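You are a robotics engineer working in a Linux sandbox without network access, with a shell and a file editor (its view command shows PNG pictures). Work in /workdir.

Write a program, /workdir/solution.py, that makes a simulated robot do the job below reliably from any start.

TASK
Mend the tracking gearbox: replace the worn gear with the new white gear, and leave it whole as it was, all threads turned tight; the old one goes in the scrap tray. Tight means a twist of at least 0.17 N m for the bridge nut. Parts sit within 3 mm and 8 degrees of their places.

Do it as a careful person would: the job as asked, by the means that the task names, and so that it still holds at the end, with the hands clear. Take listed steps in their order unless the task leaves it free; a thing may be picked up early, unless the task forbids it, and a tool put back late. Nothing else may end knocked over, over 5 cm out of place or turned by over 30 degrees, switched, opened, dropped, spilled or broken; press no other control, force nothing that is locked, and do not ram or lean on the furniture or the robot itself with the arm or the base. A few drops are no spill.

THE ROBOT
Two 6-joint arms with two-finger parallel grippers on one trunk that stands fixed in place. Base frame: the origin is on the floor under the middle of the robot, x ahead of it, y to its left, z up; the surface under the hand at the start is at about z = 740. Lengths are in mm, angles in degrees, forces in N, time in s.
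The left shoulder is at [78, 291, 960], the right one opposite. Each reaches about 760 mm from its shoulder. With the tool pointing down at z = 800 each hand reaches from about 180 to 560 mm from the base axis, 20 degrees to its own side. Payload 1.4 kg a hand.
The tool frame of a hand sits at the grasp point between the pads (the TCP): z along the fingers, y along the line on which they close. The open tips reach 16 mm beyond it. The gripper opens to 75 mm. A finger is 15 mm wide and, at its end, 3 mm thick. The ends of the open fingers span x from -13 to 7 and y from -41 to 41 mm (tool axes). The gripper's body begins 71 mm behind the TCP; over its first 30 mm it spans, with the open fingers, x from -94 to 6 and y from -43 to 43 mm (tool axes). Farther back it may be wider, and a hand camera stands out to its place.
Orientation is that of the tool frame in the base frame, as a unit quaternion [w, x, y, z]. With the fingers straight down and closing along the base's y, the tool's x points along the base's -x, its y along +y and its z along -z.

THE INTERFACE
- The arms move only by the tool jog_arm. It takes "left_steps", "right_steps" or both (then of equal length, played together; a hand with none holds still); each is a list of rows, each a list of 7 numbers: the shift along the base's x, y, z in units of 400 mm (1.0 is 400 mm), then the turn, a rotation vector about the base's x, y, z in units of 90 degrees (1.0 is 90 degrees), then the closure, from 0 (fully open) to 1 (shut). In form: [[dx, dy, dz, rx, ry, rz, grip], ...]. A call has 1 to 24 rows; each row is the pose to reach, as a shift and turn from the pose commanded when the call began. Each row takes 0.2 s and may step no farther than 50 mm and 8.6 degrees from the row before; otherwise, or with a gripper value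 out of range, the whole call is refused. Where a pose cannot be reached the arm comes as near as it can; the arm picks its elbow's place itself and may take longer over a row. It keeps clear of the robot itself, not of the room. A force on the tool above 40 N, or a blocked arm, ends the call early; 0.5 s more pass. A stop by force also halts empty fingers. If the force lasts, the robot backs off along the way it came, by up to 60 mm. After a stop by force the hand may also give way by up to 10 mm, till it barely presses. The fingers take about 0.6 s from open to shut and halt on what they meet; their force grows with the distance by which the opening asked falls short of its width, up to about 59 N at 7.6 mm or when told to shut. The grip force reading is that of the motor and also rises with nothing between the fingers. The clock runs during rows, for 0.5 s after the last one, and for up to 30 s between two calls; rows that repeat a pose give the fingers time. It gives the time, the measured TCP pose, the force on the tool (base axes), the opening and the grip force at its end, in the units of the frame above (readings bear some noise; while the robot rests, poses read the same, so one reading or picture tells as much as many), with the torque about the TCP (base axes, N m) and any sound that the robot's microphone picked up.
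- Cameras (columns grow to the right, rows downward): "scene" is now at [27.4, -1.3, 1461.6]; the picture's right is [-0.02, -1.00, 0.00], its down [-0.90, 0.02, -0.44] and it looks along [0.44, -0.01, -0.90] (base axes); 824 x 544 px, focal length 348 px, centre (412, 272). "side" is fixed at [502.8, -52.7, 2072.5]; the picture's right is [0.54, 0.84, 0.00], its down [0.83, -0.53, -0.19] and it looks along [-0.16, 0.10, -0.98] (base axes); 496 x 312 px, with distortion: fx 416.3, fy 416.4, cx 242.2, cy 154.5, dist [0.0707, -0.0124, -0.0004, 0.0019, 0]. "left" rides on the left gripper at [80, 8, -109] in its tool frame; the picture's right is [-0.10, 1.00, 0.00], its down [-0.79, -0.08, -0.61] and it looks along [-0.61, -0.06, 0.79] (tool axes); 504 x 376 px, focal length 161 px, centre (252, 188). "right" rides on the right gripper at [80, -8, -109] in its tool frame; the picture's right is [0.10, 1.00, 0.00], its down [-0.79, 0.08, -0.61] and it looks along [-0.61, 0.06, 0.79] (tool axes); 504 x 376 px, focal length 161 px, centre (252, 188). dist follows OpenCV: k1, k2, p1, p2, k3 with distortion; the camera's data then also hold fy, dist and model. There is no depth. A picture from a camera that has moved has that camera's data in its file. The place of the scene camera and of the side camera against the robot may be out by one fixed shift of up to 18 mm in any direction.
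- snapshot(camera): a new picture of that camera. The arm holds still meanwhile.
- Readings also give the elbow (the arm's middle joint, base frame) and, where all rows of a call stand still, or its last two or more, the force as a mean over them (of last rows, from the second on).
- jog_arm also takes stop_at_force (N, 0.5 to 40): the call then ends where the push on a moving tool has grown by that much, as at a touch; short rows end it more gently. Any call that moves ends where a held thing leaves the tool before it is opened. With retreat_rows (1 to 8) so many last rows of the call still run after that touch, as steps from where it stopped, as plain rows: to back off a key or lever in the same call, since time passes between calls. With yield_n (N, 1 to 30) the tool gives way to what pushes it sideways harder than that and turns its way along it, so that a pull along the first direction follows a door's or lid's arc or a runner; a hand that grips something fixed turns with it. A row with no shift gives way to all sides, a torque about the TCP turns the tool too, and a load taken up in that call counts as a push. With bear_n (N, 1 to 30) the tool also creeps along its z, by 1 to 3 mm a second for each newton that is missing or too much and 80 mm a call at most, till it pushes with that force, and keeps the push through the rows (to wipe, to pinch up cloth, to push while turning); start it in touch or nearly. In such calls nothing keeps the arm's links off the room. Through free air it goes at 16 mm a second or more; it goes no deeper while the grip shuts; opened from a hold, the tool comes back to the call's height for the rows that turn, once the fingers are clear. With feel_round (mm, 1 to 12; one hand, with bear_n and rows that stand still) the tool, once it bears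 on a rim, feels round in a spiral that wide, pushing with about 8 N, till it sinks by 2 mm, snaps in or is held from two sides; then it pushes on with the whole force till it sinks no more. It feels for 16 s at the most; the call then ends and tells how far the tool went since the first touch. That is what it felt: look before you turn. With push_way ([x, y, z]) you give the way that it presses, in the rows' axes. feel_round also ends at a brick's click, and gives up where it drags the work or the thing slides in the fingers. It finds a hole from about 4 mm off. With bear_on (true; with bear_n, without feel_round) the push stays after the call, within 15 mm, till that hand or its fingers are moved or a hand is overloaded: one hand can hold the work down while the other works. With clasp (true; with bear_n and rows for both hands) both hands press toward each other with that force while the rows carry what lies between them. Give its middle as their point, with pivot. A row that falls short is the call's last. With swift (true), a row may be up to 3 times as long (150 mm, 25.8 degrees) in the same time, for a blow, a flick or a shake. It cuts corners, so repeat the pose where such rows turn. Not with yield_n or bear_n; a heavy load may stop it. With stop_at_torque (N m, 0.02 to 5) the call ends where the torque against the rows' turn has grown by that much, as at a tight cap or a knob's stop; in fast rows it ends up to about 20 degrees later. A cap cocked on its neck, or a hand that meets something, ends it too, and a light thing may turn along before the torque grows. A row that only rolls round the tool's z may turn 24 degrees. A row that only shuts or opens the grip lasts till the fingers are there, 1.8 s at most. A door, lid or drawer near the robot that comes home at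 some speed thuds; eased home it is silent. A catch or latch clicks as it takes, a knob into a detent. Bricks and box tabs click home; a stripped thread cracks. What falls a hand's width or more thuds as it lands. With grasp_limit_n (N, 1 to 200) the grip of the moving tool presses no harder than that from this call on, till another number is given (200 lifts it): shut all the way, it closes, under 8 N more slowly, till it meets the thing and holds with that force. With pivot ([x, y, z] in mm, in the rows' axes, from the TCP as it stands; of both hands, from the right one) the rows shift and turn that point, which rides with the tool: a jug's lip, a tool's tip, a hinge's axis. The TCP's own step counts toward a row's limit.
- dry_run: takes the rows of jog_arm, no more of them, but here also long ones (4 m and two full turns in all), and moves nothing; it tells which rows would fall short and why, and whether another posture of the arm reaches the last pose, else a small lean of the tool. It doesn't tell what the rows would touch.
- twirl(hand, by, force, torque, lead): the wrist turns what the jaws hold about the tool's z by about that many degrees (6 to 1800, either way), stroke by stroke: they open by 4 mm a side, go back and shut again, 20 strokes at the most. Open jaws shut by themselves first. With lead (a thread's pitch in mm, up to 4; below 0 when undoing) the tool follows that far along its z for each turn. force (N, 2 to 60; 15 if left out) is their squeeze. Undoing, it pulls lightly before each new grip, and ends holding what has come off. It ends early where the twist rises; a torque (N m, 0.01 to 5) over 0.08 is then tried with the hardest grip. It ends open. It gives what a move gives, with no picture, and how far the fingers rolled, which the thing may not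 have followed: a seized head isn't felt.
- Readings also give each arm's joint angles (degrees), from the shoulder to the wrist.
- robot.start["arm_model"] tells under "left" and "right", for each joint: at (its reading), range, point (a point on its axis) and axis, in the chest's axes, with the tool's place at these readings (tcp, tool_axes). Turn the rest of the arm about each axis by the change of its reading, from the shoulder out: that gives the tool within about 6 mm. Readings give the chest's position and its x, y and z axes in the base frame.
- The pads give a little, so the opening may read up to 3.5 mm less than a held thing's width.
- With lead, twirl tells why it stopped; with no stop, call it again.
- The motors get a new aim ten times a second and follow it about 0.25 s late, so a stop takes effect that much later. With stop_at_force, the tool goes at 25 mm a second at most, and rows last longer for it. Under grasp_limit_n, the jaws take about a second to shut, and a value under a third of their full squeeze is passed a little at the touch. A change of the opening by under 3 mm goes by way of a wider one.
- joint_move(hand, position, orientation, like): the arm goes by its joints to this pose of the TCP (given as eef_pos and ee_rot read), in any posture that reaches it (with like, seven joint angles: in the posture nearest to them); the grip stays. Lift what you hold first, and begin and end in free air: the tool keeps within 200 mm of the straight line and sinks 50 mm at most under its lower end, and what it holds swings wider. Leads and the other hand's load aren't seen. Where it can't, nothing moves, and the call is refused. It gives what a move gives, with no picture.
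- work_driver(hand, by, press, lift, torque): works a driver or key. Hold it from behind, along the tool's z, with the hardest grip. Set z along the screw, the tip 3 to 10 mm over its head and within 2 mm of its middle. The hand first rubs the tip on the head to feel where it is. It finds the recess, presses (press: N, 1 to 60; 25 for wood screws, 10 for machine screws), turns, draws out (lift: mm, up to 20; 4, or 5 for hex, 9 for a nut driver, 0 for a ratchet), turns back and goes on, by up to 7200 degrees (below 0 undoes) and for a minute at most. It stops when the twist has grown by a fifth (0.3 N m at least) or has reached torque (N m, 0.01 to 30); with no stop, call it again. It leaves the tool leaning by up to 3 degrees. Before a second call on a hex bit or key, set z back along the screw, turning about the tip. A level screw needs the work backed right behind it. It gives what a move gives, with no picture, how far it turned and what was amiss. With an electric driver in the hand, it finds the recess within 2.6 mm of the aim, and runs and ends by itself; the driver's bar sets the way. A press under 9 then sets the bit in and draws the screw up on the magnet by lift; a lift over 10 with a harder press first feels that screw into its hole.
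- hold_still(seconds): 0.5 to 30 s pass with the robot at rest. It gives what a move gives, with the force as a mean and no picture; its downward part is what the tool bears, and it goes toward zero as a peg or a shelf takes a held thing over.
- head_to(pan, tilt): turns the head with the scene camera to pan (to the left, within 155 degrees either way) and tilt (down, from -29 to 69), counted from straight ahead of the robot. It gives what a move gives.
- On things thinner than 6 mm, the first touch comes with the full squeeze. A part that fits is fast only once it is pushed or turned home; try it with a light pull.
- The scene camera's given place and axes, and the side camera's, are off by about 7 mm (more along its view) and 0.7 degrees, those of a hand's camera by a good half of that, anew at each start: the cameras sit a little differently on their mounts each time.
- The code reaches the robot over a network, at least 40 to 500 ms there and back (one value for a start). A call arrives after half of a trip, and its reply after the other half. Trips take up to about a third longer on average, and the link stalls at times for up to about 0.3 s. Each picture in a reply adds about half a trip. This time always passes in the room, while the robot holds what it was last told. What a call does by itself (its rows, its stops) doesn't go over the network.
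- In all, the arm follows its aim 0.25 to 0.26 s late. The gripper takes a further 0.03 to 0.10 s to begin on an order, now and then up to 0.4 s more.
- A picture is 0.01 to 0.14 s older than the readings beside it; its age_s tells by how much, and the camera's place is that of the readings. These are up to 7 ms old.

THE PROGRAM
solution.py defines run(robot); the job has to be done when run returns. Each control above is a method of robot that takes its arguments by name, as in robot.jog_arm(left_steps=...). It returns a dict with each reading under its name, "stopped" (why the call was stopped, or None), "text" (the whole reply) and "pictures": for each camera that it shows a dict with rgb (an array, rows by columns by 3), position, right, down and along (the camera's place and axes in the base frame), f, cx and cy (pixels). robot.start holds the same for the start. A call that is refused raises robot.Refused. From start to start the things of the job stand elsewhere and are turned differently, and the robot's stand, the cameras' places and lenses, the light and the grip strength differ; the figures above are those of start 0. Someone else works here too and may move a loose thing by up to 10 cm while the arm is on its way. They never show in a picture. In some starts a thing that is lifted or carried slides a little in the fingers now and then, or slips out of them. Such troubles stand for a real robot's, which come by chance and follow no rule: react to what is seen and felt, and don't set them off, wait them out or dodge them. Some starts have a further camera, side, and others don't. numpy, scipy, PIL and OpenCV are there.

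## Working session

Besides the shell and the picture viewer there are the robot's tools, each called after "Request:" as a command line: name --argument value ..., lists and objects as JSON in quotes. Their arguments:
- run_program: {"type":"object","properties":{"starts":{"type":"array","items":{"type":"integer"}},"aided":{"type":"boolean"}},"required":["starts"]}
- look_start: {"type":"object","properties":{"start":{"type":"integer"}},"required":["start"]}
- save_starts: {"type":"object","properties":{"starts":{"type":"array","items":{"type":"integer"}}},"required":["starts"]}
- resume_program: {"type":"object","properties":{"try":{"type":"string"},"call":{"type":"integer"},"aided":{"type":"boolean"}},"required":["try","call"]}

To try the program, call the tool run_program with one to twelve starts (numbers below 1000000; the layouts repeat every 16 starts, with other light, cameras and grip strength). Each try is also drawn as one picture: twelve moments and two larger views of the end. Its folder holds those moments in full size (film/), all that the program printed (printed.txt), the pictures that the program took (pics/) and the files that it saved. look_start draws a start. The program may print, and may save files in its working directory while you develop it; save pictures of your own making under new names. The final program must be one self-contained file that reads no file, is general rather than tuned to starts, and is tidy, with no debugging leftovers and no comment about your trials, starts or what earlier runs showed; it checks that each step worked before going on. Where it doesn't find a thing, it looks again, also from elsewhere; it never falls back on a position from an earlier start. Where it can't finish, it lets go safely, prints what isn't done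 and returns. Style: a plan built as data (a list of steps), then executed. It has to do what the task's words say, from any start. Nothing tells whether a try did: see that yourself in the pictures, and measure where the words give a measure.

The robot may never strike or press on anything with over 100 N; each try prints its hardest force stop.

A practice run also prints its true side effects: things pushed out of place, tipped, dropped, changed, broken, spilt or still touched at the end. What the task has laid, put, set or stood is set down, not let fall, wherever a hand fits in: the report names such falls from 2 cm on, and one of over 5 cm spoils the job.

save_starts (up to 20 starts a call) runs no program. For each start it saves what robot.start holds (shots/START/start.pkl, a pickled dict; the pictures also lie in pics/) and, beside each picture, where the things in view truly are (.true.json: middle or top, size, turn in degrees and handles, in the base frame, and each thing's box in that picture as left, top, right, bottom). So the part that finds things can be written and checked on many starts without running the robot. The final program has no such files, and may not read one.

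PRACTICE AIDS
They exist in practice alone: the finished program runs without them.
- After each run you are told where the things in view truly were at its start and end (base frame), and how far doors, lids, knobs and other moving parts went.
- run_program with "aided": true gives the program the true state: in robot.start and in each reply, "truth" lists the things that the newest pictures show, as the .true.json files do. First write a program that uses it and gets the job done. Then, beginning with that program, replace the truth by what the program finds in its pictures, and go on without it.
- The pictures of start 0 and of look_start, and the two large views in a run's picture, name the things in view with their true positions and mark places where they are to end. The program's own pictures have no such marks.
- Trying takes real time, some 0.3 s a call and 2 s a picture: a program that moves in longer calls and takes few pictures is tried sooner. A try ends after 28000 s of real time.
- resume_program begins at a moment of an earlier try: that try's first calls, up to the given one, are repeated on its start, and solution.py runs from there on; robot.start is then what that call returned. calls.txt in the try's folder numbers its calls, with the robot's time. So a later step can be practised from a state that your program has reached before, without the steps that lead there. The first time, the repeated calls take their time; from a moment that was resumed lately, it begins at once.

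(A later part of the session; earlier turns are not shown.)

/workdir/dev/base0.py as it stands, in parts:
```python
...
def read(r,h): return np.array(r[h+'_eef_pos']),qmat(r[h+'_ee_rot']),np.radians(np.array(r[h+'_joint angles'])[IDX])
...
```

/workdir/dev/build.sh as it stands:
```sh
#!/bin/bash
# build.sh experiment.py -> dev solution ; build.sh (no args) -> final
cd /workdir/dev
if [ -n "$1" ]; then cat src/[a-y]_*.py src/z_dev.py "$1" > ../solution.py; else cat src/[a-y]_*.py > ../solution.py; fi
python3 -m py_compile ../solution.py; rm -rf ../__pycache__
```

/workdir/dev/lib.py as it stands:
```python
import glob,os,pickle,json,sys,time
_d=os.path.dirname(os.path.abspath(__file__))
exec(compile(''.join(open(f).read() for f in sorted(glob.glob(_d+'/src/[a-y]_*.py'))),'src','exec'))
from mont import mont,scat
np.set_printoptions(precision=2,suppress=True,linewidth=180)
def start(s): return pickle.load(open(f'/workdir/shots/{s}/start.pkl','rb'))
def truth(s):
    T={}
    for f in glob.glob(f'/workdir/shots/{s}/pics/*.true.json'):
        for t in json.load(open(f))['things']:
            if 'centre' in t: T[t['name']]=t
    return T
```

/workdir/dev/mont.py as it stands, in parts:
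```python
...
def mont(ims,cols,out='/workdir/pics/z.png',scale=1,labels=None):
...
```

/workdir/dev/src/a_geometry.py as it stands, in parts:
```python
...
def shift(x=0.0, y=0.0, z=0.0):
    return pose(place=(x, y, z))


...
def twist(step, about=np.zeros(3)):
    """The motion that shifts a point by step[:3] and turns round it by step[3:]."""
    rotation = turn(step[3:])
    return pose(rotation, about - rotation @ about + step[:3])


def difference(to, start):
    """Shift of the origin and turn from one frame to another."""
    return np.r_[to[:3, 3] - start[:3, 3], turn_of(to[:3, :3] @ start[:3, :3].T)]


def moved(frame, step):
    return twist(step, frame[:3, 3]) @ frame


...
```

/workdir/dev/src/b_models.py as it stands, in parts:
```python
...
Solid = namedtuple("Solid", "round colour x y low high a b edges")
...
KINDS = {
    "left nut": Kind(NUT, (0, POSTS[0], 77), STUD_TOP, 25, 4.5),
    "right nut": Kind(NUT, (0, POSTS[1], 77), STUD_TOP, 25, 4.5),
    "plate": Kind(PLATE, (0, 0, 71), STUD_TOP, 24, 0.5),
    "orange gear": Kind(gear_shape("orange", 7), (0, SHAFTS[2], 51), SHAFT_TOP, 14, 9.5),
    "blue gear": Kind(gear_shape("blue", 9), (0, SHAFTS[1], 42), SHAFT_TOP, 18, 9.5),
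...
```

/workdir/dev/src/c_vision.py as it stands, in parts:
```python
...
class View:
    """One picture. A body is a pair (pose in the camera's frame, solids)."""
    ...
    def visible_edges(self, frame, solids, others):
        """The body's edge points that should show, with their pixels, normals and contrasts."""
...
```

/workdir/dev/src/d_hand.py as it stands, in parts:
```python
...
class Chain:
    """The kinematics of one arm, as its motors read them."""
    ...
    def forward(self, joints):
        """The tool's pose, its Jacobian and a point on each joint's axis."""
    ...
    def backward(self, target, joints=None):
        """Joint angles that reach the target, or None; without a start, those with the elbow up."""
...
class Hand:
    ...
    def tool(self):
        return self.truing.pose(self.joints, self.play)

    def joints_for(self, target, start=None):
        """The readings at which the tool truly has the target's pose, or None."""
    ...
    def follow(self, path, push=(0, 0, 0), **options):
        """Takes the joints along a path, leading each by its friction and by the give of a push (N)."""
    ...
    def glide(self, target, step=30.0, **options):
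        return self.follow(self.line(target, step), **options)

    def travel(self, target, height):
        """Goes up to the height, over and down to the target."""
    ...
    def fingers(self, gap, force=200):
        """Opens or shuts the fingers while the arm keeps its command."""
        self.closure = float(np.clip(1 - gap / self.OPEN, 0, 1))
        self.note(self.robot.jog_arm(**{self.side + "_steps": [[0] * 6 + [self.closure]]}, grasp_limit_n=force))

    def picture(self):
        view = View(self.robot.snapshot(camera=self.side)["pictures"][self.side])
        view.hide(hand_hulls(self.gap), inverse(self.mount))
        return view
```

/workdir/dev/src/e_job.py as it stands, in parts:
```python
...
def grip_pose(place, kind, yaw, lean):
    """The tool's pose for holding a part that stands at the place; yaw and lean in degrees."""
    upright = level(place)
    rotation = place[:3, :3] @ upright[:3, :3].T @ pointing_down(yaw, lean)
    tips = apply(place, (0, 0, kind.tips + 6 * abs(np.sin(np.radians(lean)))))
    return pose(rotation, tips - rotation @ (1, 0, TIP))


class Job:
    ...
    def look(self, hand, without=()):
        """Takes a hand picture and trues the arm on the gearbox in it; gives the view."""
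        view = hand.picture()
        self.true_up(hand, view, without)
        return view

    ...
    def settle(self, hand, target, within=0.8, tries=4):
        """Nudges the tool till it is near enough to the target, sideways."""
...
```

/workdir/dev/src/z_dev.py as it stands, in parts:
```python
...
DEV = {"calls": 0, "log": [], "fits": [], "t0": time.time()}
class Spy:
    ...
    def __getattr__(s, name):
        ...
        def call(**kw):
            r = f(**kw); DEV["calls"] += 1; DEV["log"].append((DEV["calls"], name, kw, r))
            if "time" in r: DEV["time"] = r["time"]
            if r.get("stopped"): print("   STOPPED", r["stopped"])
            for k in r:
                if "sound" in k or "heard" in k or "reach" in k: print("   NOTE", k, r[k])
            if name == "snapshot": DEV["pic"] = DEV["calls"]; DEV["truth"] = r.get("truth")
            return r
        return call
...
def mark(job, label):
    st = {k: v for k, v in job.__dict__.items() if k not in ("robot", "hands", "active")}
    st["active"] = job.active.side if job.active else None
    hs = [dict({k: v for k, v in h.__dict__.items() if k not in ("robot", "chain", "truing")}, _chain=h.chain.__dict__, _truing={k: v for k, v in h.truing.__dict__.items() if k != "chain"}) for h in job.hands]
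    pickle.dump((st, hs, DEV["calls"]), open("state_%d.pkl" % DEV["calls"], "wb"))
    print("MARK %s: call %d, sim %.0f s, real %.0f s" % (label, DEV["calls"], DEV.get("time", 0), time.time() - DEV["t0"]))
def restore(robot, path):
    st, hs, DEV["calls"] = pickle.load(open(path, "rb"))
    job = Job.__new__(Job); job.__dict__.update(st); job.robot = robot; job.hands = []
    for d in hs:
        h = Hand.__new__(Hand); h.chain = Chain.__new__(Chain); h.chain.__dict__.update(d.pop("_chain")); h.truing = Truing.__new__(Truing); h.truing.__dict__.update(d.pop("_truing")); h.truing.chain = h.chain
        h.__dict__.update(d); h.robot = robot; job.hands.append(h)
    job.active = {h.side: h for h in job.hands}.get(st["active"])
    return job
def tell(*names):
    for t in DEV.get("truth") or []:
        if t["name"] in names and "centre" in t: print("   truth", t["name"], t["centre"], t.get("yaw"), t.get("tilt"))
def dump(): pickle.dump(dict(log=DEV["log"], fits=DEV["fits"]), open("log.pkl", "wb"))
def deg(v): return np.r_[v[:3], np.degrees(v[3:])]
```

```bash
cd /workdir/dev && python3 -c "
import pickle
L=pickle.load(open('/workdir/runs/007_start0/log.pkl','rb'))
for n,name,kw,r in L['log'][:5]:
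    print(n,name,list(kw),list(r), list(r.get('pictures',{})), len(r.get('truth',[])))
print(L['log'][3][3]['text'])
print(L['log'][4][3]['text'])
print(L['log'][4][3]['truth'])
print(L['log'][5][3].get('truth'))
"
cat > show.py <<'EOF'
from lib import *
from PIL import Image,ImageDraw
def load(run): return pickle.load(open(f'/workdir/runs/{run}/log.pkl','rb'))
def pictures(L): return {n:list(r['pictures'].values())[0] for n,name,kw,r in L['log'] if name=='snapshot'}
def overlay(pic,fits,scale=2,guess=False,crop=None):
    v=View(pic); im=Image.fromarray(np.asarray(pic['rgb'],np.uint8)); im=im.resize((im.width*scale,im.height*scale),Image.BICUBIC); d=ImageDraw.Draw(im)
    for f in fits:
        v.free=np.unpackbits(f['free'])[:v.free.size].reshape(v.free.shape).astype(np.float32)
        S=[Solid(*x) for x in f['solids']]; O=[(T,[Solid(*x) for x in SS]) for T,SS in f['others']]
        for fr,col in ([(f['guess'],(255,0,255))] if guess else [])+[(f['frame'],(0,255,0))]:
            p,px,n,c=v.visible_edges(fr,S,O)
            for a,b in (px+.5)*scale-.5: d.point((round(a),round(b)),fill=col)
    if crop: im=im.crop([c*scale for c in crop])
    return im
if __name__=='__main__':
    import argparse
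    ap=argparse.ArgumentParser(); ap.add_argument('run'); ap.add_argument('pics',nargs='*',type=int); ap.add_argument('-s',type=int,default=1); ap.add_argument('-c',type=int,default=3); ap.add_argument('-g',action='store_true'); ap.add_argument('-n',action='store_true'); ap.add_argument('--crop',type=int,nargs=4)
    a=ap.parse_args(); L=load(a.run); P=pictures(L)
    ns=a.pics or list(P)
    print(list(P))
    ims=[overlay(P[n],[] if a.n else [f for f in L['fits'] if f['pic']==n],a.s,a.g,a.crop) for n in ns]
    for f in L['fits']:
        if f['pic'] in ns: print(f['pic'],f['solids'][0][1],f['matched'],round(f['share'],2))
    mont(ims,a.c,labels=ns)
EOF
python3 show.py 007_start3 5 7 9 12 14 16
```

```text
1 jog_arm ['left_steps'] ['stopped', 'text', 'time', 'left_eef_pos', 'left_ee_rot', 'left_force', 'left_moment', 'left_finger_gap', 'left_gripper_force', 'left_joint angles', 'left_elbow', 'right_eef_pos', 'right_ee_rot', 'right_force', 'right_moment', 'right_finger_gap', 'right_gripper_force', 'right_joint angles', 'right_elbow', "left joints allow a turn about the tool's z of", 'chest position', 'chest axes', 'head pan, tilt', 'truth', 'pictures'] [] 11
2 jog_arm ['right_steps'] ['stopped', 'text', 'time', 'left_eef_pos', 'left_ee_rot', 'left_force', 'left_moment', 'left_finger_gap', 'left_gripper_force', 'left_joint angles', 'left_elbow', 'right_eef_pos', 'right_ee_rot', 'right_force', 'right_moment', 'right_finger_gap', 'right_gripper_force', 'right_joint angles', 'right_elbow', "right joints allow a turn about the tool's z of", 'chest position', 'chest axes', 'head pan, tilt', 'truth', 'pictures'] [] 13
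3 snapshot ['camera'] ['stopped', 'text', 'taken', 'truth', 'pictures'] ['scene'] 13
4 jog_arm ['right_steps'] ['stopped', 'text', 'time', 'left_eef_pos', 'left_ee_rot', 'left_force', 'left_moment', 'left_finger_gap', 'left_gripper_force', 'left_joint angles', 'left_elbow', 'right_eef_pos', 'right_ee_rot', 'right_force', 'right_moment', 'right_finger_gap', 'right_gripper_force', 'right_joint angles', 'right_elbow', "right joints allow a turn about the tool's z of", 'chest position', 'chest axes', 'head pan, tilt', 'truth', 'pictures'] [] 12
5 snapshot ['camera'] ['stopped', 'text', 'taken', 'truth', 'pictures'] ['right'] 12
time: 10.2
left_eef_pos: [239.2, 305.8, 980.7]
left_ee_rot: [0.088, -0.001, 0.996, 0.0]
left_force: [1.4, -0.8, 1.5]
left_moment: [0.04, 0.03, 0.01]
left_finger_gap: 75.0
left_gripper_force: 0.0
left_joint angles: [-1.7, -20.2, 0.0, 120.0, 70.1, 89.7, -1.6]
left_elbow: [-11.1, 298.1, 1208.0]
right_eef_pos: [366.6, 51.2, 904.5]
right_ee_rot: [0.105, -0.085, 0.991, 0.014]
right_force: [-4.7, -5.9, -1.5]
right_moment: [0.0, 0.04, 0.04]
right_finger_gap: 75.0
right_gripper_force: 0.1
right_joint angles: [48.1, 45.0, 0.0, 58.3, 66.9, 97.0, 37.6]
right_elbow: [198.0, -145.9, 1146.9]
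right joints allow a turn about the tool's z of: [80.0, -160.0]
chest position: [0.0, -0.0, 960.1]
chest axes: [[1.0, 0.0, 0.0], [0.0, 1.0, 0.0], [0.0, 0.0, 1.0]]
head pan, tilt: [-1.0, 64.0]
taken
[{'name': 'white gear', 'centre': [291.0, -122.0, 758.0], 'size': [54.0, 54.0, 18.0], 'yaw': 78.0, 'tilt': 0, 'foot_top_z': [749.0, 767.0]}, {'name': 'blue gear', 'centre': [375.0, 96.0, 800.0], 'size': [54.0, 54.0, 18.0], 'yaw': -86.0, 'tilt': 0, 'foot_top_z': [791.0, 809.0]}, {'name': 'orange gear', 'centre': [375.0, 59.0, 809.0], 'size': [54.0, 54.0, 18.0], 'yaw': -86.0, 'tilt': 0, 'foot_top_z': [800.0, 818.0]}, {'name': 'bridge plate', 'centre': [375.0, 110.0, 823.0], 'size': [236.0, 24.0, 6.0], 'yaw': -90.0, 'tilt': 0, 'foot_top_z': [820.0, 826.0]}, {'name': 'bridge nut', 'centre': [375.0, 215.0, 833.0], 'size': [25.0, 25.0, 15.0], 'yaw': -90.0, 'tilt': 0, 'foot_top_z': [826.0, 841.0]}, {'name': 'bridge nut', 'centre': [375.0, 5.0, 833.0], 'size': [25.0, 25.0, 15.0], 'yaw': -90.0, 'tilt': 0, 'foot_top_z': [826.0, 841.0]}, {'name': 'worn gear', 'centre': [375.0, 134.0, 791.0], 'size': [54.0, 54.0, 18.0], 'yaw': -86.0, 'tilt': 0, 'foot_top_z': [782.0, 800.0]}, {'name': 'scrap tray', 'top': [430.0, -120.0, 753.0], 'size': [104.0, 104.0], 'yaw': -90.0}, {'name': 'gearbox chassis', 'centre': [375.0, 110.0, 794.0], 'size': [240.0, 90.0, 90.0], 'yaw': -90.0, 'tilt': 0, 'foot_top_z': [749.0, 839.0]}, {'name': 'gearbox board', 'centre': [405.0, 110.0, 749.0], 'size': [660.0, 320.0, 19.0], 'yaw': -90.0, 'tilt': 0, 'foot_top_z': [740.0, 759.0]}, {'name': 'scrap tray', 'centre': [430.0, -120.0, 761.0], 'size': [110.0, 110.0, 25.0], 'yaw': -90.0, 'tilt': 0, 'foot_top_z': [749.0, 774.0]}, {'name': 'gearbox leaflet', 'centre': [685.0, 117.0, 873.0], 'size': [420.0, 193.0, 265.0], 'yaw':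 -89.0, 'tilt': 0, 'foot_top_z': [740.0, 1005.0]}]
[{'name': 'white gear', 'centre': [291.0, -122.0, 758.0], 'size': [54.0, 54.0, 18.0], 'yaw': 78.0, 'tilt': 0, 'foot_top_z': [749.0, 767.0]}, {'name': 'blue gear', 'centre': [375.0, 96.0, 800.0], 'size': [54.0, 54.0, 18.0], 'yaw': -86.0, 'tilt': 0, 'foot_top_z': [791.0, 809.0]}, {'name': 'orange gear', 'centre': [375.0, 59.0, 809.0], 'size': [54.0, 54.0, 18.0], 'yaw': -86.0, 'tilt': 0, 'foot_top_z': [800.0, 818.0]}, {'name': 'bridge plate', 'centre': [375.0, 110.0, 823.0], 'size': [236.0, 24.0, 6.0], 'yaw': -90.0, 'tilt': 0, 'foot_top_z': [820.0, 826.0]}, {'name': 'bridge nut', 'centre': [375.0, 215.0, 833.0], 'size': [25.0, 25.0, 15.0], 'yaw': -90.0, 'tilt': 0, 'foot_top_z': [826.0, 841.0]}, {'name': 'bridge nut', 'centre': [375.0, 5.0, 833.0], 'size': [25.0, 25.0, 15.0], 'yaw': -90.0, 'tilt': 0, 'foot_top_z': [826.0, 841.0]}, {'name': 'worn gear', 'centre': [375.0, 134.0, 791.0], 'size': [54.0, 54.0, 18.0], 'yaw': -86.0, 'tilt': 0, 'foot_top_z': [782.0, 800.0]}, {'name': 'scrap tray', 'top': [430.0, -120.0, 753.0], 'size': [104.0, 104.0], 'yaw': -90.0}, {'name': 'gearbox chassis', 'centre': [375.0, 110.0, 794.0], 'size': [240.0, 90.0, 90.0], 'yaw': -90.0, 'tilt': 0, 'foot_top_z': [749.0, 839.0]}, {'name': 'gearbox board', 'centre': [405.0, 110.0, 749.0], 'size': [660.0, 320.0, 19.0], 'yaw': -90.0, 'tilt': 0, 'foot_top_z': [740.0, 759.0]}, {'name': 'scrap tray', 'centre': [430.0, -120.0, 761.0], 'size': [110.0, 110.0, 25.0], 'yaw': -90.0, 'tilt': 0, 'foot_top_z': [749.0, 774.0]}, {'name': 'gearbox leaflet', 'centre': [685.0, 117.0, 873.0], 'size': [420.0, 193.0, 265.0], 'yaw': -89.0, 'tilt': 0, 'foot_top_z': [740.0, 1005.0]}]
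[3, 5, 7, 9, 12, 14, 16]
5 dark 362 0.81
7 dark 437 0.83
9 dark 467 0.88
12 dark 459 0.8
14 dark 427 0.85
16 dark 429 0.84
```

View /workdir/pics/z.png

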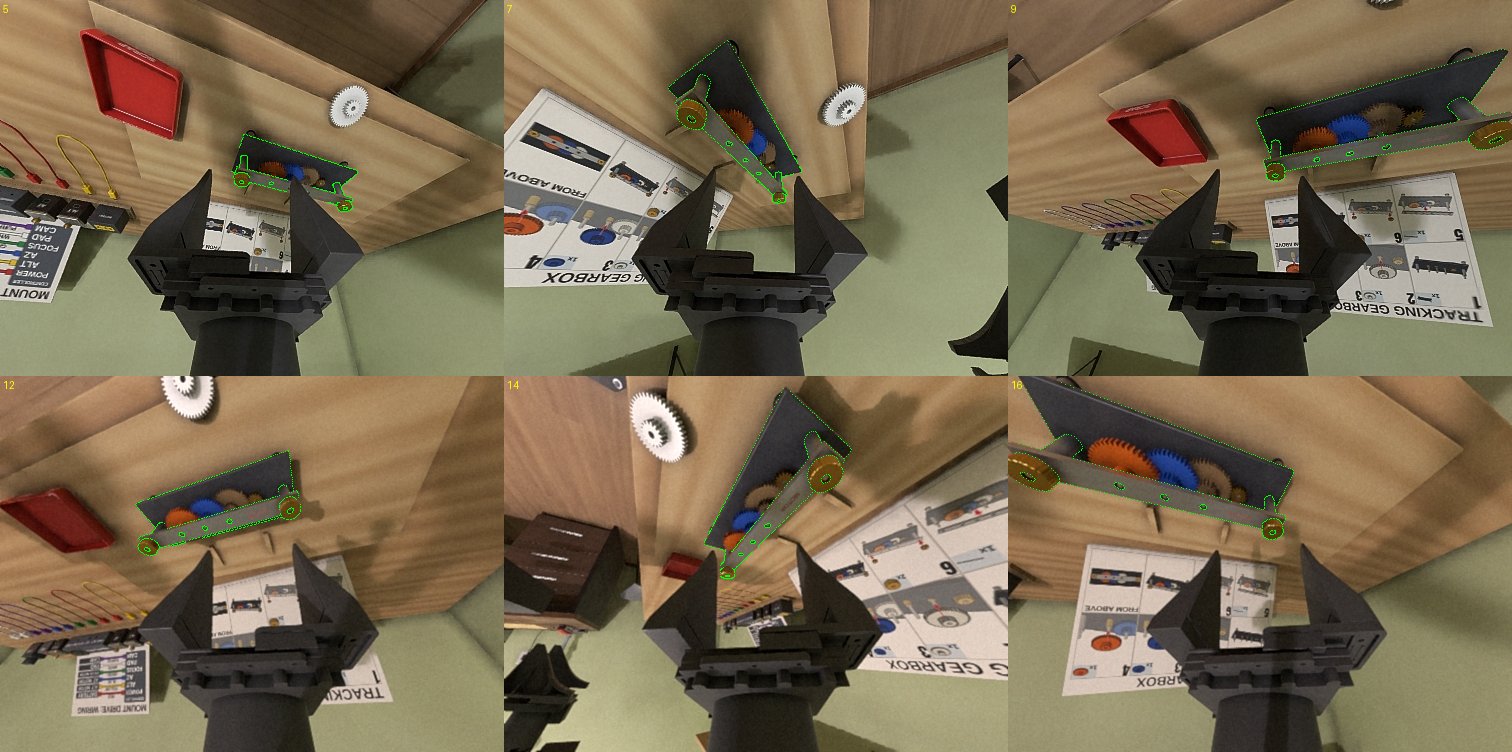

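```bash
cd /workdir/dev && python3 - <<'EOF'
import re
s=open('src/z_dev.py').read()
s=s.replace('''if name == "snapshot": DEV["pic"] = DEV["calls"]; DEV["truth"] = r.get("truth")''','''if name == "snapshot": DEV["pic"] = DEV["calls"]
            DEV["truth"] = r.get("truth")''')
s=s.replace('''def dump()''','''def state(h, label=""):
    r = h.reply; s = h.side
    print("  %-12s t=%.0f tool %s F %s M %s gap %.1f grip %.1f lag %s" % (label, r["time"], h.tool[:3,3], r[s+"_force"], r[s+"_moment"], h.gap, r[s+"_gripper_force"], deg(difference(h.chain.forward(h.joints)[0], h.command))))
def dump()''')
open('src/z_dev.py','w').write(s)
EOF
cat > exp/e2.py <<'EOF'
def orbit(hand, start, centre, angle, rise, step=7.5):
    n = int(abs(angle) / step) + 1
    path, joints = [], hand.joints
    for k in range(1, n + 1):
        joints = hand.joints_for(twist(np.r_[0, 0, rise * k / n, 0, 0, np.radians(angle) * k / n], centre) @ start, joints)
        path.append(joints)
    return path
def run(robot):
    robot = Spy(robot)
    job = restore(robot, "/workdir/runs/007_start0/state_9.pkl")
    try:
        hand = job.hands[1]; name = "right nut"; kind = KINDS[name]
        seat = job.seat(name); c = seat[:3,3]
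        print("seat", c)
        for yaw in (110, 40, -30):
            hand.travel(shift(z=28) @ grip_pose(seat, kind, yaw, 8), job.gearbox[2,3]+120)
            before = hand.tool; job.look(hand); print("look", deg(difference(hand.tool, before)))
        hand.fingers(40)
        g = grip_pose(seat, kind, -30, 8)
        hand.glide(g, 8); state(hand, "down"); print(deg(difference(g, hand.tool)))
        before = hand.tool; job.look(hand); print("look", deg(difference(hand.tool, before)))
        print(deg(job.settle(hand, g)))
        mark(job, "at nut")
        hand.fingers(0); state(hand, "shut"); tell("bridge nut", "gearbox chassis")
        hand.picture()
        for stroke in range(4):
            for part in range(2):
                hand.follow(orbit(hand, twist(np.r_[0,0,0,0,0,np.radians(70*part)], c) @ g, c, 70, 0)); state(hand, "turned"); tell("bridge nut", "gearbox chassis")
            print(hand.reply["text"][:200].split("time:")[0])
            hand.fingers(40); state(hand, "open")
            if stroke == 0: hand.picture()
            hand.follow(orbit(hand, twist(np.r_[0,0,0,0,0,np.radians(140)], c) @ g, c, -140, 0)); state(hand, "back")
            hand.fingers(0); state(hand, "shut"); tell("bridge nut")
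        hand.picture()
        mark(job, "strokes")
    finally:
        dump()
EOF
./build.sh exp/e2.py
```

```text
(no output)
```

Request:
resume_program --try "007_start0" --call 9 --aided true

```text
start 0: the program ran to its end; ended at 83 s after 37 calls; force stops 0; side effects: gear nut1 is still touched; picture: runs/008_start0/film.png
truly, at the start (base frame, mm): white gear middle [291.0, -122.0, 758.0], turned 78.0 degrees; blue gear middle [375.0, 96.0, 800.0], turned -86.0 degrees; orange gear middle [375.0, 59.0, 809.0], turned -86.0 degrees; bridge plate middle [375.0, 110.0, 823.0], turned -90.0 degrees; bridge nut middle [375.0, 215.0, 833.0], turned -90.0 degrees; bridge nut middle [375.0, 5.0, 833.0], turned -90.0 degrees; worn gear middle [375.0, 134.0, 791.0], turned -86.0 degrees; scrap tray top [430.0, -120.0, 753.0], turned -90.0 degrees; gearbox chassis middle [375.0, 110.0, 794.0], turned -90.0 degrees; gearbox board middle [405.0, 110.0, 749.0], turned -90.0 degrees; scrap tray middle [430.0, -120.0, 761.0], turned -90.0 degrees; gearbox leaflet middle [685.0, 117.0, 873.0], turned -89.0 degrees
truly, at the end (base frame, mm): white gear middle [291.0, -122.0, 758.0], turned 78.0 degrees; blue gear middle [375.0, 96.0, 800.0], turned -86.0 degrees; orange gear middle [375.0, 59.0, 809.0], turned -86.0 degrees; bridge plate middle [375.0, 110.0, 823.0], turned -90.0 degrees; bridge nut middle [375.0, 215.0, 833.0], turned -90.0 degrees; bridge nut middle [375.0, 5.0, 835.0], turned 108.0 degrees; worn gear middle [375.0, 134.0, 791.0], turned -86.0 degrees; scrap tray top [430.0, -120.0, 753.0], turned -90.0 degrees; gearbox chassis middle [375.0, 110.0, 794.0], turned -90.0 degrees; gearbox board middle [405.0,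 110.0, 749.0], turned -90.0 degrees; scrap tray middle [430.0, -120.0, 761.0], turned -90.0 degrees; gearbox leaflet middle [685.0, 117.0, 873.0], turned -89.0 degrees; yellow lead middle [563.0, -348.0, 743.0]
g [-1.62  3.61 -5.54  0.25  0.39  0.33]
   truth bridge nut [375.0, 215.0, 833.0] -90.0 0
   truth bridge nut [375.0, 5.0, 834.0] -171.0 0
  turned       t=62 tool [374.54  -7.23 848.29] F [-1.7, -1.9, -0.1] M [-0.17, -0.08, -0.05] gap 23.6 grip 58.7 lag [-0.98 -3.66 -0.36 -0.49  0.18 -0.62]
   truth bridge nut [375.0, 215.0, 833.0] -90.0 0
   truth bridge nut [375.0, 5.0, 834.0] -101.0 0
   truth gearbox chassis [375.0, 110.0, 794.0] -90.0 0
  turned       t=64 tool [377.78  -7.83 849.11] F [3.5, 4.0, 0.1] M [-0.03, 0.01, -0.08] gap 23.6 grip 59.3 lag [ 3.48 -1.58 -4.61 -0.73 -0.13 -0.65]
   truth bridge nut [375.0, 215.0, 833.0] -90.0 0
   truth bridge nut [375.0, 5.0, 835.0] -30.0 0
   truth gearbox chassis [375.0, 110.0, 794.0] -90.0 0

  open         t=65 tool [376.88  -7.36 849.04] F [3.8, 3.4, -0.3] M [-0.02, -0.02, -0.04] gap 40.4 grip 0.1 lag [ 2.56 -1.11 -4.68 -0.73 -0.11 -0.62]
  back         t=70 tool [374.58  -5.55 848.04] F [0.0, 0.0, 0.4] M [0.06, 0.02, -0.01] gap 40.4 grip 0.0 lag [-1.2   1.93 -5.66 -0.15  0.51  0.41]
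  shut         t=71 tool [374.79  -4.85 848.5 ] F [1.2, 2.1, 0.4] M [0.04, -0.05, 0.05] gap 23.6 grip 59.2 lag [-1.    2.64 -5.18  0.04  0.46  0.33]
   truth bridge nut [375.0, 215.0, 833.0] -90.0 0
   truth bridge nut [375.0, 5.0, 835.0] -31.0 0
  turned       t=74 tool [375.27  -6.8  848.38] F [-0.9, -2.5, 0.8] M [0.06, -0.11, -0.07] gap 23.6 grip 59.4 lag [-0.26 -3.23 -0.28 -0.49  0.17 -0.64]
   truth bridge nut [375.0, 215.0, 833.0] -90.0 0
   truth bridge nut [375.0, 5.0, 835.0] 39.0 0
   truth gearbox chassis [375.0, 110.0, 794.0] -90.0 0
  turned       t=76 tool [377.46  -6.96 849.22] F [3.6, 4.3, -0.4] M [-0.11, 0.09, -0.07] gap 23.6 grip 58.7 lag [ 3.17 -0.7  -4.47 -0.44 -0.1  -0.7 ]
   truth bridge nut [375.0, 215.0, 833.0] -90.0 0
   truth bridge nut [375.0, 5.0, 835.0] 109.0 0
   truth gearbox chassis [375.0, 110.0, 794.0] -90.0 0

  open         t=77 tool [376.5   -7.84 848.41] F [3.1, 3.2, 0.5] M [-0.01, -0.02, -0.01] gap 39.6 grip 0.2 lag [ 2.19 -1.58 -5.3  -0.58  0.03 -0.69]
  back         t=82 tool [374.67  -6.23 848.54] F [-1.9, -0.4, -0.6] M [0.04, -0.04, 0.06] gap 39.6 grip 0.0 lag [-1.1   1.24 -5.17 -0.09  0.57  0.51]
  shut         t=83 tool [375.1   -5.15 848.33] F [-0.8, 1.1, -0.1] M [0.08, -0.05, 0.02] gap 23.2 grip 58.9 lag [-0.68  2.34 -5.35  0.07  0.44  0.27]
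   truth bridge nut [375.0, 215.0, 833.0] -90.0 0
   truth bridge nut [375.0, 5.0, 835.0] 108.0 0
MARK strokes: call 46, sim 83 s, real 185 s
```

```bash
cd /workdir/dev && grep -v "215.0, 833\|chassis" ../runs/008_start0/printed.txt | head -50; python3 show.py 008_start0 -s 1 -c 3; cat ../runs/008_start0/calls.txt | tail -40 | head -20
```

```text
seat [376.47  -5.45 830.86]
look [ 0.09  0.03  0.52 -0.21  0.49 -0.45]
look [-0.35  0.98  0.   -0.01 -0.14  0.04]
look [ 0.84 -0.4   0.31 -0.04 -0.08 -0.  ]
  down         t=30 tool [375.02  -5.44 849.31] F [2.1, 1.1, -0.3] M [-0.08, 0.01, 0.01] gap 40.0 grip 0.0 lag [ 1.66  0.91  4.04  0.25 -0.49 -0.01]
[ 0.49  0.54  1.88  0.21 -0.16 -0.  ]
look [ 1.1  -0.53  0.03 -0.06  0.12 -0.14]
[-0.07  1.01  1.98  0.18 -0.22 -0.01]
MARK at nut: call 22, sim 34 s, real 44 s
  shut         t=35 tool [375.29  -4.82 849.1 ] F [-0.8, -1.7, 0.4] M [0.22, -0.06, 0.03] gap 23.6 grip 59.3 lag [-0.17 -1.82 -6.39 -0.47  0.64 -0.01]
   truth bridge nut [375.0, 5.0, 833.0] -90.0 0
  turned       t=37 tool [375.45  -6.33 849.26] F [-5.8, -6.0, 0.8] M [0.03, -0.3, -0.06] gap 23.6 grip 58.8 lag [ 0.1  -2.87  0.69 -0.21  0.19 -0.6 ]
   truth bridge nut [375.0, 5.0, 834.0] -20.0 0
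  turned       t=40 tool [377.45  -6.46 849.87] F [4.9, 5.2, 0.9] M [-0.14, 0.19, -0.09] gap 23.6 grip 59.6 lag [ 3.16 -0.2  -3.79 -0.19 -0.09 -0.61]
   truth bridge nut [375.0, 5.0, 834.0] 50.0 0

  open         t=41 tool [377.05  -6.76 849.8 ] F [2.5, 2.6, -0.9] M [0.05, -0.02, 0.02] gap 39.6 grip 0.2 lag [ 2.76 -0.5  -3.88 -0.26  0.   -0.7 ]
  back         t=46 tool [374.39  -3.97 848.54] F [4.9, 4.6, 0.3] M [0.07, 0.03, 0.03] gap 39.6 grip 0.0 lag [-1.4   3.53 -5.13 -0.14  0.36  0.41]
  shut         t=47 tool [374.89  -4.56 848.12] F [3.4, 3.0, -0.6] M [-0.09, 0.09, 0.01] gap 23.4 grip 58.7 lag [-0.9   2.94 -5.55 -0.1   0.32  0.31]
   truth bridge nut [375.0, 5.0, 834.0] 49.0 0
  turned       t=50 tool [375.34  -6.91 848.66] F [0.7, 1.1, 0.2] M [-0.23, -0.19, -0.06] gap 23.2 grip 58.7 lag [-0.17 -3.35  0.01 -0.29  0.23 -0.6 ]
   truth bridge nut [375.0, 5.0, 834.0] 119.0 0
  turned       t=52 tool [377.18  -6.78 848.79] F [3.7, 3.8, 0.0] M [-0.21, 0.38, -0.08] gap 23.2 grip 59.4 lag [ 2.88 -0.51 -4.89 -0.39 -0.13 -0.66]
   truth bridge nut [375.0, 5.0, 834.0] -172.0 0

  open         t=53 tool [376.76  -7.48 848.77] F [3.8, 3.5, -0.4] M [0.0, -0.06, -0.02] gap 40.2 grip 0.1 lag [ 2.47 -1.2  -4.9  -0.36 -0.16 -0.68]
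  back         t=58 tool [372.9   -5.16 847.97] F [0.4, 1.5, -1.0] M [0.05, 0.05, 0.02] gap 40.2 grip 0.0 lag [-2.91  2.32 -5.74 -0.17  0.81  0.73]
  shut         t=59 tool [374.16  -3.9  848.11] F [3.1, 3.9, 1.1] M [0.19, -0.14, -0.04] gap 23.6 grip 59.8 lag [-1.62  3.61 -5.54  0.25  0.39  0.33]
   truth bridge nut [375.0, 5.0, 834.0] -171.0 0
  turned       t=62 tool [374.54  -7.23 848.29] F [-1.7, -1.9, -0.1] M [-0.17, -0.08, -0.05] gap 23.6 grip 58.7 lag [-0.98 -3.66 -0.36 -0.49  0.18 -0.62]
   truth bridge nut [375.0, 5.0, 834.0] -101.0 0
  turned       t=64 tool [377.78  -7.83 849.11] F [3.5, 4.0, 0.1] M [-0.03, 0.01, -0.08] gap 23.6 grip 59.3 lag [ 3.48 -1.58 -4.61 -0.73 -0.13 -0.65]
   truth bridge nut [375.0, 5.0, 835.0] -30.0 0

  open         t=65 tool [376.88  -7.36 849.04] F [3.8, 3.4, -0.3] M [-0.02, -0.02, -0.04] gap 40.4 grip 0.1 lag [ 2.56 -1.11 -4.68 -0.73 -0.11 -0.62]
  back         t=70 tool [374.58  -5.55 848.04] F [0.0, 0.0, 0.4] M [0.06, 0.02, -0.01] gap 40.4 grip 0.0 lag [-1.2   1.93 -5.66 -0.15  0.51  0.41]
  shut         t=71 tool [374.79  -4.85 848.5 ] F [1.2, 2.1, 0.4] M [0.04, -0.05, 0.05] gap 23.6 grip 59.2 lag [-1.    2.64 -5.18  0.04  0.46  0.33]
   truth bridge nut [375.0, 5.0, 835.0] -31.0 0
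  turned       t=74 tool [375.27  -6.8  848.38] F [-0.9, -2.5, 0.8] M [0.06, -0.11, -0.07] gap 23.6 grip 59.4 lag [-0.26 -3.23 -0.28 -0.49  0.17 -0.64]
   truth bridge nut [375.0, 5.0, 835.0] 39.0 0
  turned       t=76 tool [377.46  -6.96 849.22] F [3.6, 4.3, -0.4] M [-0.11, 0.09, -0.07] gap 23.6 grip 58.7 lag [ 3.17 -0.7  -4.47 -0.44 -0.1  -0.7 ]
   truth bridge nut [375.0, 5.0, 835.0] 109.0 0

  open         t=77 tool [376.5   -7.84 848.41] F [3.1, 3.2, 0.5] M [-0.01, -0.02, -0.01] gap 39.6 grip 0.2 lag [ 2.19 -1.58 -5.3  -0.58  0.03 -0.69]
  back         t=82 tool [374.67  -6.23 848.54] F [-1.9, -0.4, -0.6] M [0.04, -0.04, 0.06] gap 39.6 grip 0.0 lag [-1.1   1.24 -5.17 -0.09  0.57  0.51]
  shut         t=83 tool [375.1   -5.15 848.33] F [-0.8, 1.1, -0.1] M [0.08, -0.05, 0.02] gap 23.2 grip 58.9 lag [-0.68  2.34 -5.35  0.07  0.44  0.27]
   truth bridge nut [375.0, 5.0, 835.0] 108.0 0
MARK strokes: call 46, sim 83 s, real 185 s
[11, 13, 15, 18, 24, 28, 46]
11 dark 357 0.88
13 dark 279 0.91
15 dark 248 0.83
18 dark 308 0.89
7 13.3 s snapshot
8 17.2 s jog_arm
9 17.3 s snapshot
10 21.8 s jog_arm
11 21.9 s snapshot
12 24.6 s jog_arm
13 24.7 s snapshot
14 27.5 s jog_arm
15 27.6 s snapshot
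16 28.7 s jog_arm
17 30.1 s jog_arm
18 30.2 s snapshot
19 31.1 s jog_arm
20 32.0 s jog_arm
21 32.8 s jog_arm
22 33.6 s jog_arm
23 34.6 s jog_arm
24 34.7 s snapshot
25 37.4 s jog_arm
26 40.1 s jog_arm
```

View /workdir/pics/z.png

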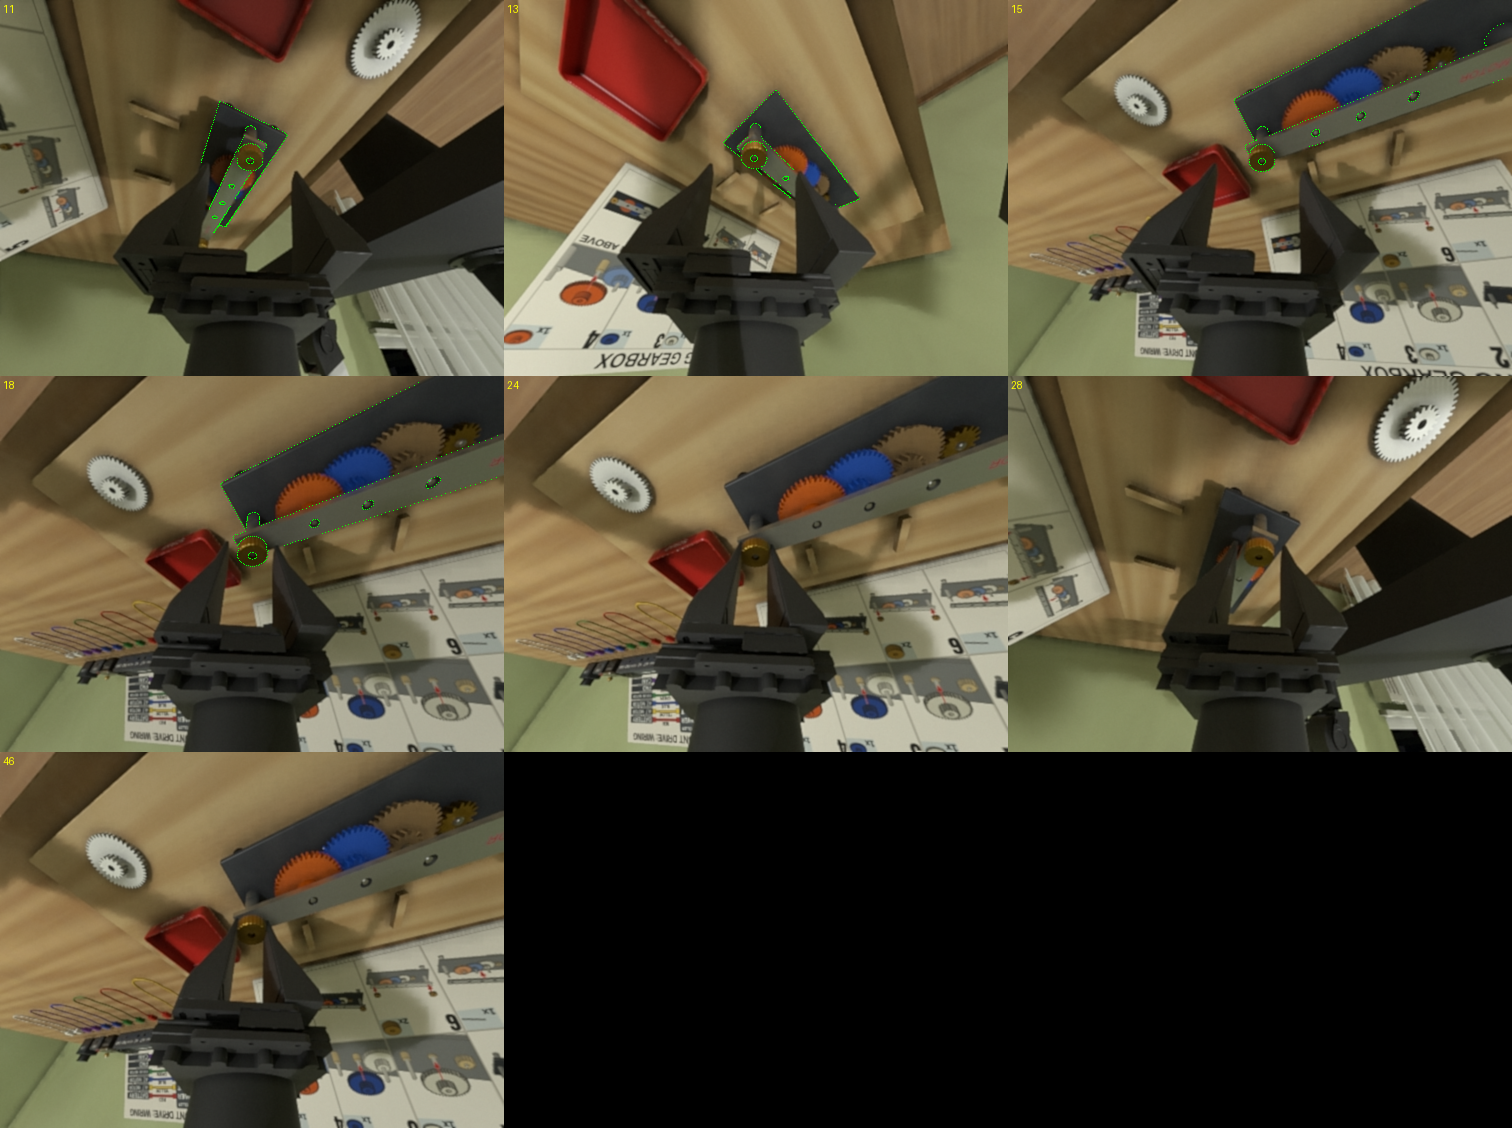

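```bash
cd /workdir/dev && cat > lag.py <<'EOF'
from lib import *
def lags(run,s,side,L=None):
    L=L or pickle.load(open(f'/workdir/runs/{run}/log.pkl','rb'))
    st=start(s); ch=Chain(st,side)
    q=np.radians(st[side+'_joint angles'])[Chain.JOINTS]; cmd=ch.forward(q)[0]; out=[]
    for n,name,kw,r in L['log']:
        if name!='jog_arm': continue
        q1=np.radians(r[side+'_joint angles'])[Chain.JOINTS]
        if side+'_steps' in kw:
            rows=np.array(kw[side+'_steps']); c0=cmd
            fr=[moved(c0,row[:6]*np.repeat([400,np.pi/2],3)) for row in rows]; cmd=fr[-1]
            qc=ch.backward(cmd,q1); qp=ch.backward(fr[-2] if len(fr)>1 else c0,q1)
            if qc is not None and qp is not None: out.append((n,np.degrees(qc-qp),np.degrees(qc-q1),np.degrees(q1)))
        q=q1
    return out
if __name__=='__main__':
  for s in (0,3,5):
    for side in ('left','right'):
        print(s,side)
        for n,d,l,q in lags(f'007_start{s}',s,side): print(n,'laststep',d,'lag',l)
EOF
python3 lag.py
```

```text
0 left
1 laststep [ 0.   -0.1   1.44 -1.33  0.    0.  ] lag [-0.02 -0.43  0.54 -0.38 -0.2  -0.15]
11 laststep [ 3.92  5.12 -2.39 -2.94  0.5   2.43] lag [ 0.07  0.3  -0.42 -0.36  0.49  0.35]
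13 laststep [-0.17 -1.74  2.39 -1.98 -2.19 -5.82] lag [-0.09 -0.65  0.59 -0.41 -0.26 -0.23]
15 laststep [-0.22  0.34 -0.46  0.87  2.21  6.1 ] lag [-0.17  0.49 -0.45  0.18  0.22  0.25]
0 right
2 laststep [ 0.   -0.12  1.63 -1.51  0.    0.  ] lag [-0.46 -0.42  0.59 -0.41 -0.39 -0.33]
4 laststep [ 3.29  4.34 -4.12 -0.19  0.5   2.59] lag [ 0.18  0.74 -0.62  0.21  0.63  0.14]
6 laststep [ 0.7  -1.93  3.56 -3.94 -1.2  -5.93] lag [ 0.15 -0.79  0.51 -0.34 -0.56 -0.24]
8 laststep [-0.16  0.47 -0.89  1.99  1.71  6.41] lag [-0.05  0.84 -0.82  0.8   0.57  0.64]
10 laststep [-3.76 -4.45  3.74  0.35 -1.44 -5.58] lag [-0.43 -0.34  0.19  0.26 -0.53 -0.33]
3 left
1 laststep [ 0.   -0.3   3.47 -3.17  0.   -0.  ] lag [-0.42 -0.16  0.54 -0.71 -0.4  -0.41]
11 laststep [ 1.82  6.89 -7.32  0.24  0.15  0.81] lag [ 0.38  0.47 -0.05  0.27  0.19  0.38]
13 laststep [ 0.1  -2.6   5.43 -4.46 -2.25 -5.7 ] lag [ 0.14 -1.29  0.93 -0.88 -0.41 -0.25]
15 laststep [-0.12  0.28 -0.49  0.59  2.35  6.17] lag [-0.01  0.63 -0.55  0.64  0.15  0.35]
3 right
2 laststep [ 0.   -0.37  4.14 -3.77  0.   -0.  ] lag [-0.09 -0.24  0.62 -0.76 -0.29 -0.19]
4 laststep [ 3.05  5.23 -5.54  0.26  0.45  2.23] lag [-0.08  0.5  -0.06 -0.01  0.09  0.13]
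6 laststep [ 0.11  1.07 -0.69 -2.26 -1.87 -5.58] lag [ 0.18  0.32  0.7  -1.1  -0.1  -0.32]
8 laststep [-0.11  0.23 -0.58  1.64  2.04  6.3 ] lag [-0.13 -0.58  1.1  -0.55  0.43  0.34]
10 laststep [-3.23 -5.88  7.01 -1.15 -1.48 -5.03] lag [-0.79 -0.76  0.63  0.04 -0.37 -0.72]
5 left
1 laststep [ 0.   -0.12  1.68 -1.56  0.    0.  ] lag [-0.07 -0.35  0.51 -0.42 -0.23 -0.16]
11 laststep [ 3.72  4.52 -3.8  -0.72  0.57  2.84] lag [-0.04  1.07 -1.08  0.2   0.36  0.03]
13 laststep [ 0.4  -1.88  3.41 -3.74 -1.5  -5.34] lag [ 0.05 -0.8   0.39 -0.41 -0.49 -0.58]
15 laststep [-0.17  0.34 -0.61  1.59  1.93  6.28] lag [-0.19  0.41 -0.37  0.12  0.49  0.4 ]
5 right
2 laststep [ 0.   -0.11  1.49 -1.38  0.    0.  ] lag [-0.45 -0.42 -0.02  0.03 -0.28 -0.59]
4 laststep [ 3.86  4.59 -2.98 -1.72  0.52  2.68] lag [-0.    0.8  -0.49 -0.41  0.48  0.04]
6 laststep [ 0.36 -1.61  2.8  -3.02 -1.85 -5.55] lag [ 0.06 -0.72  0.44 -0.64 -0.28 -0.14]
8 laststep [-0.21  0.35 -0.58  1.32  2.07  6.2 ] lag [-0.34  0.38 -0.24  0.01  0.28  0.3 ]
10 laststep [-4.35 -4.23  2.14  2.12 -2.19 -7.23] lag [-0.6  -0.32  0.22  0.34 -0.6  -0.6 ]
```

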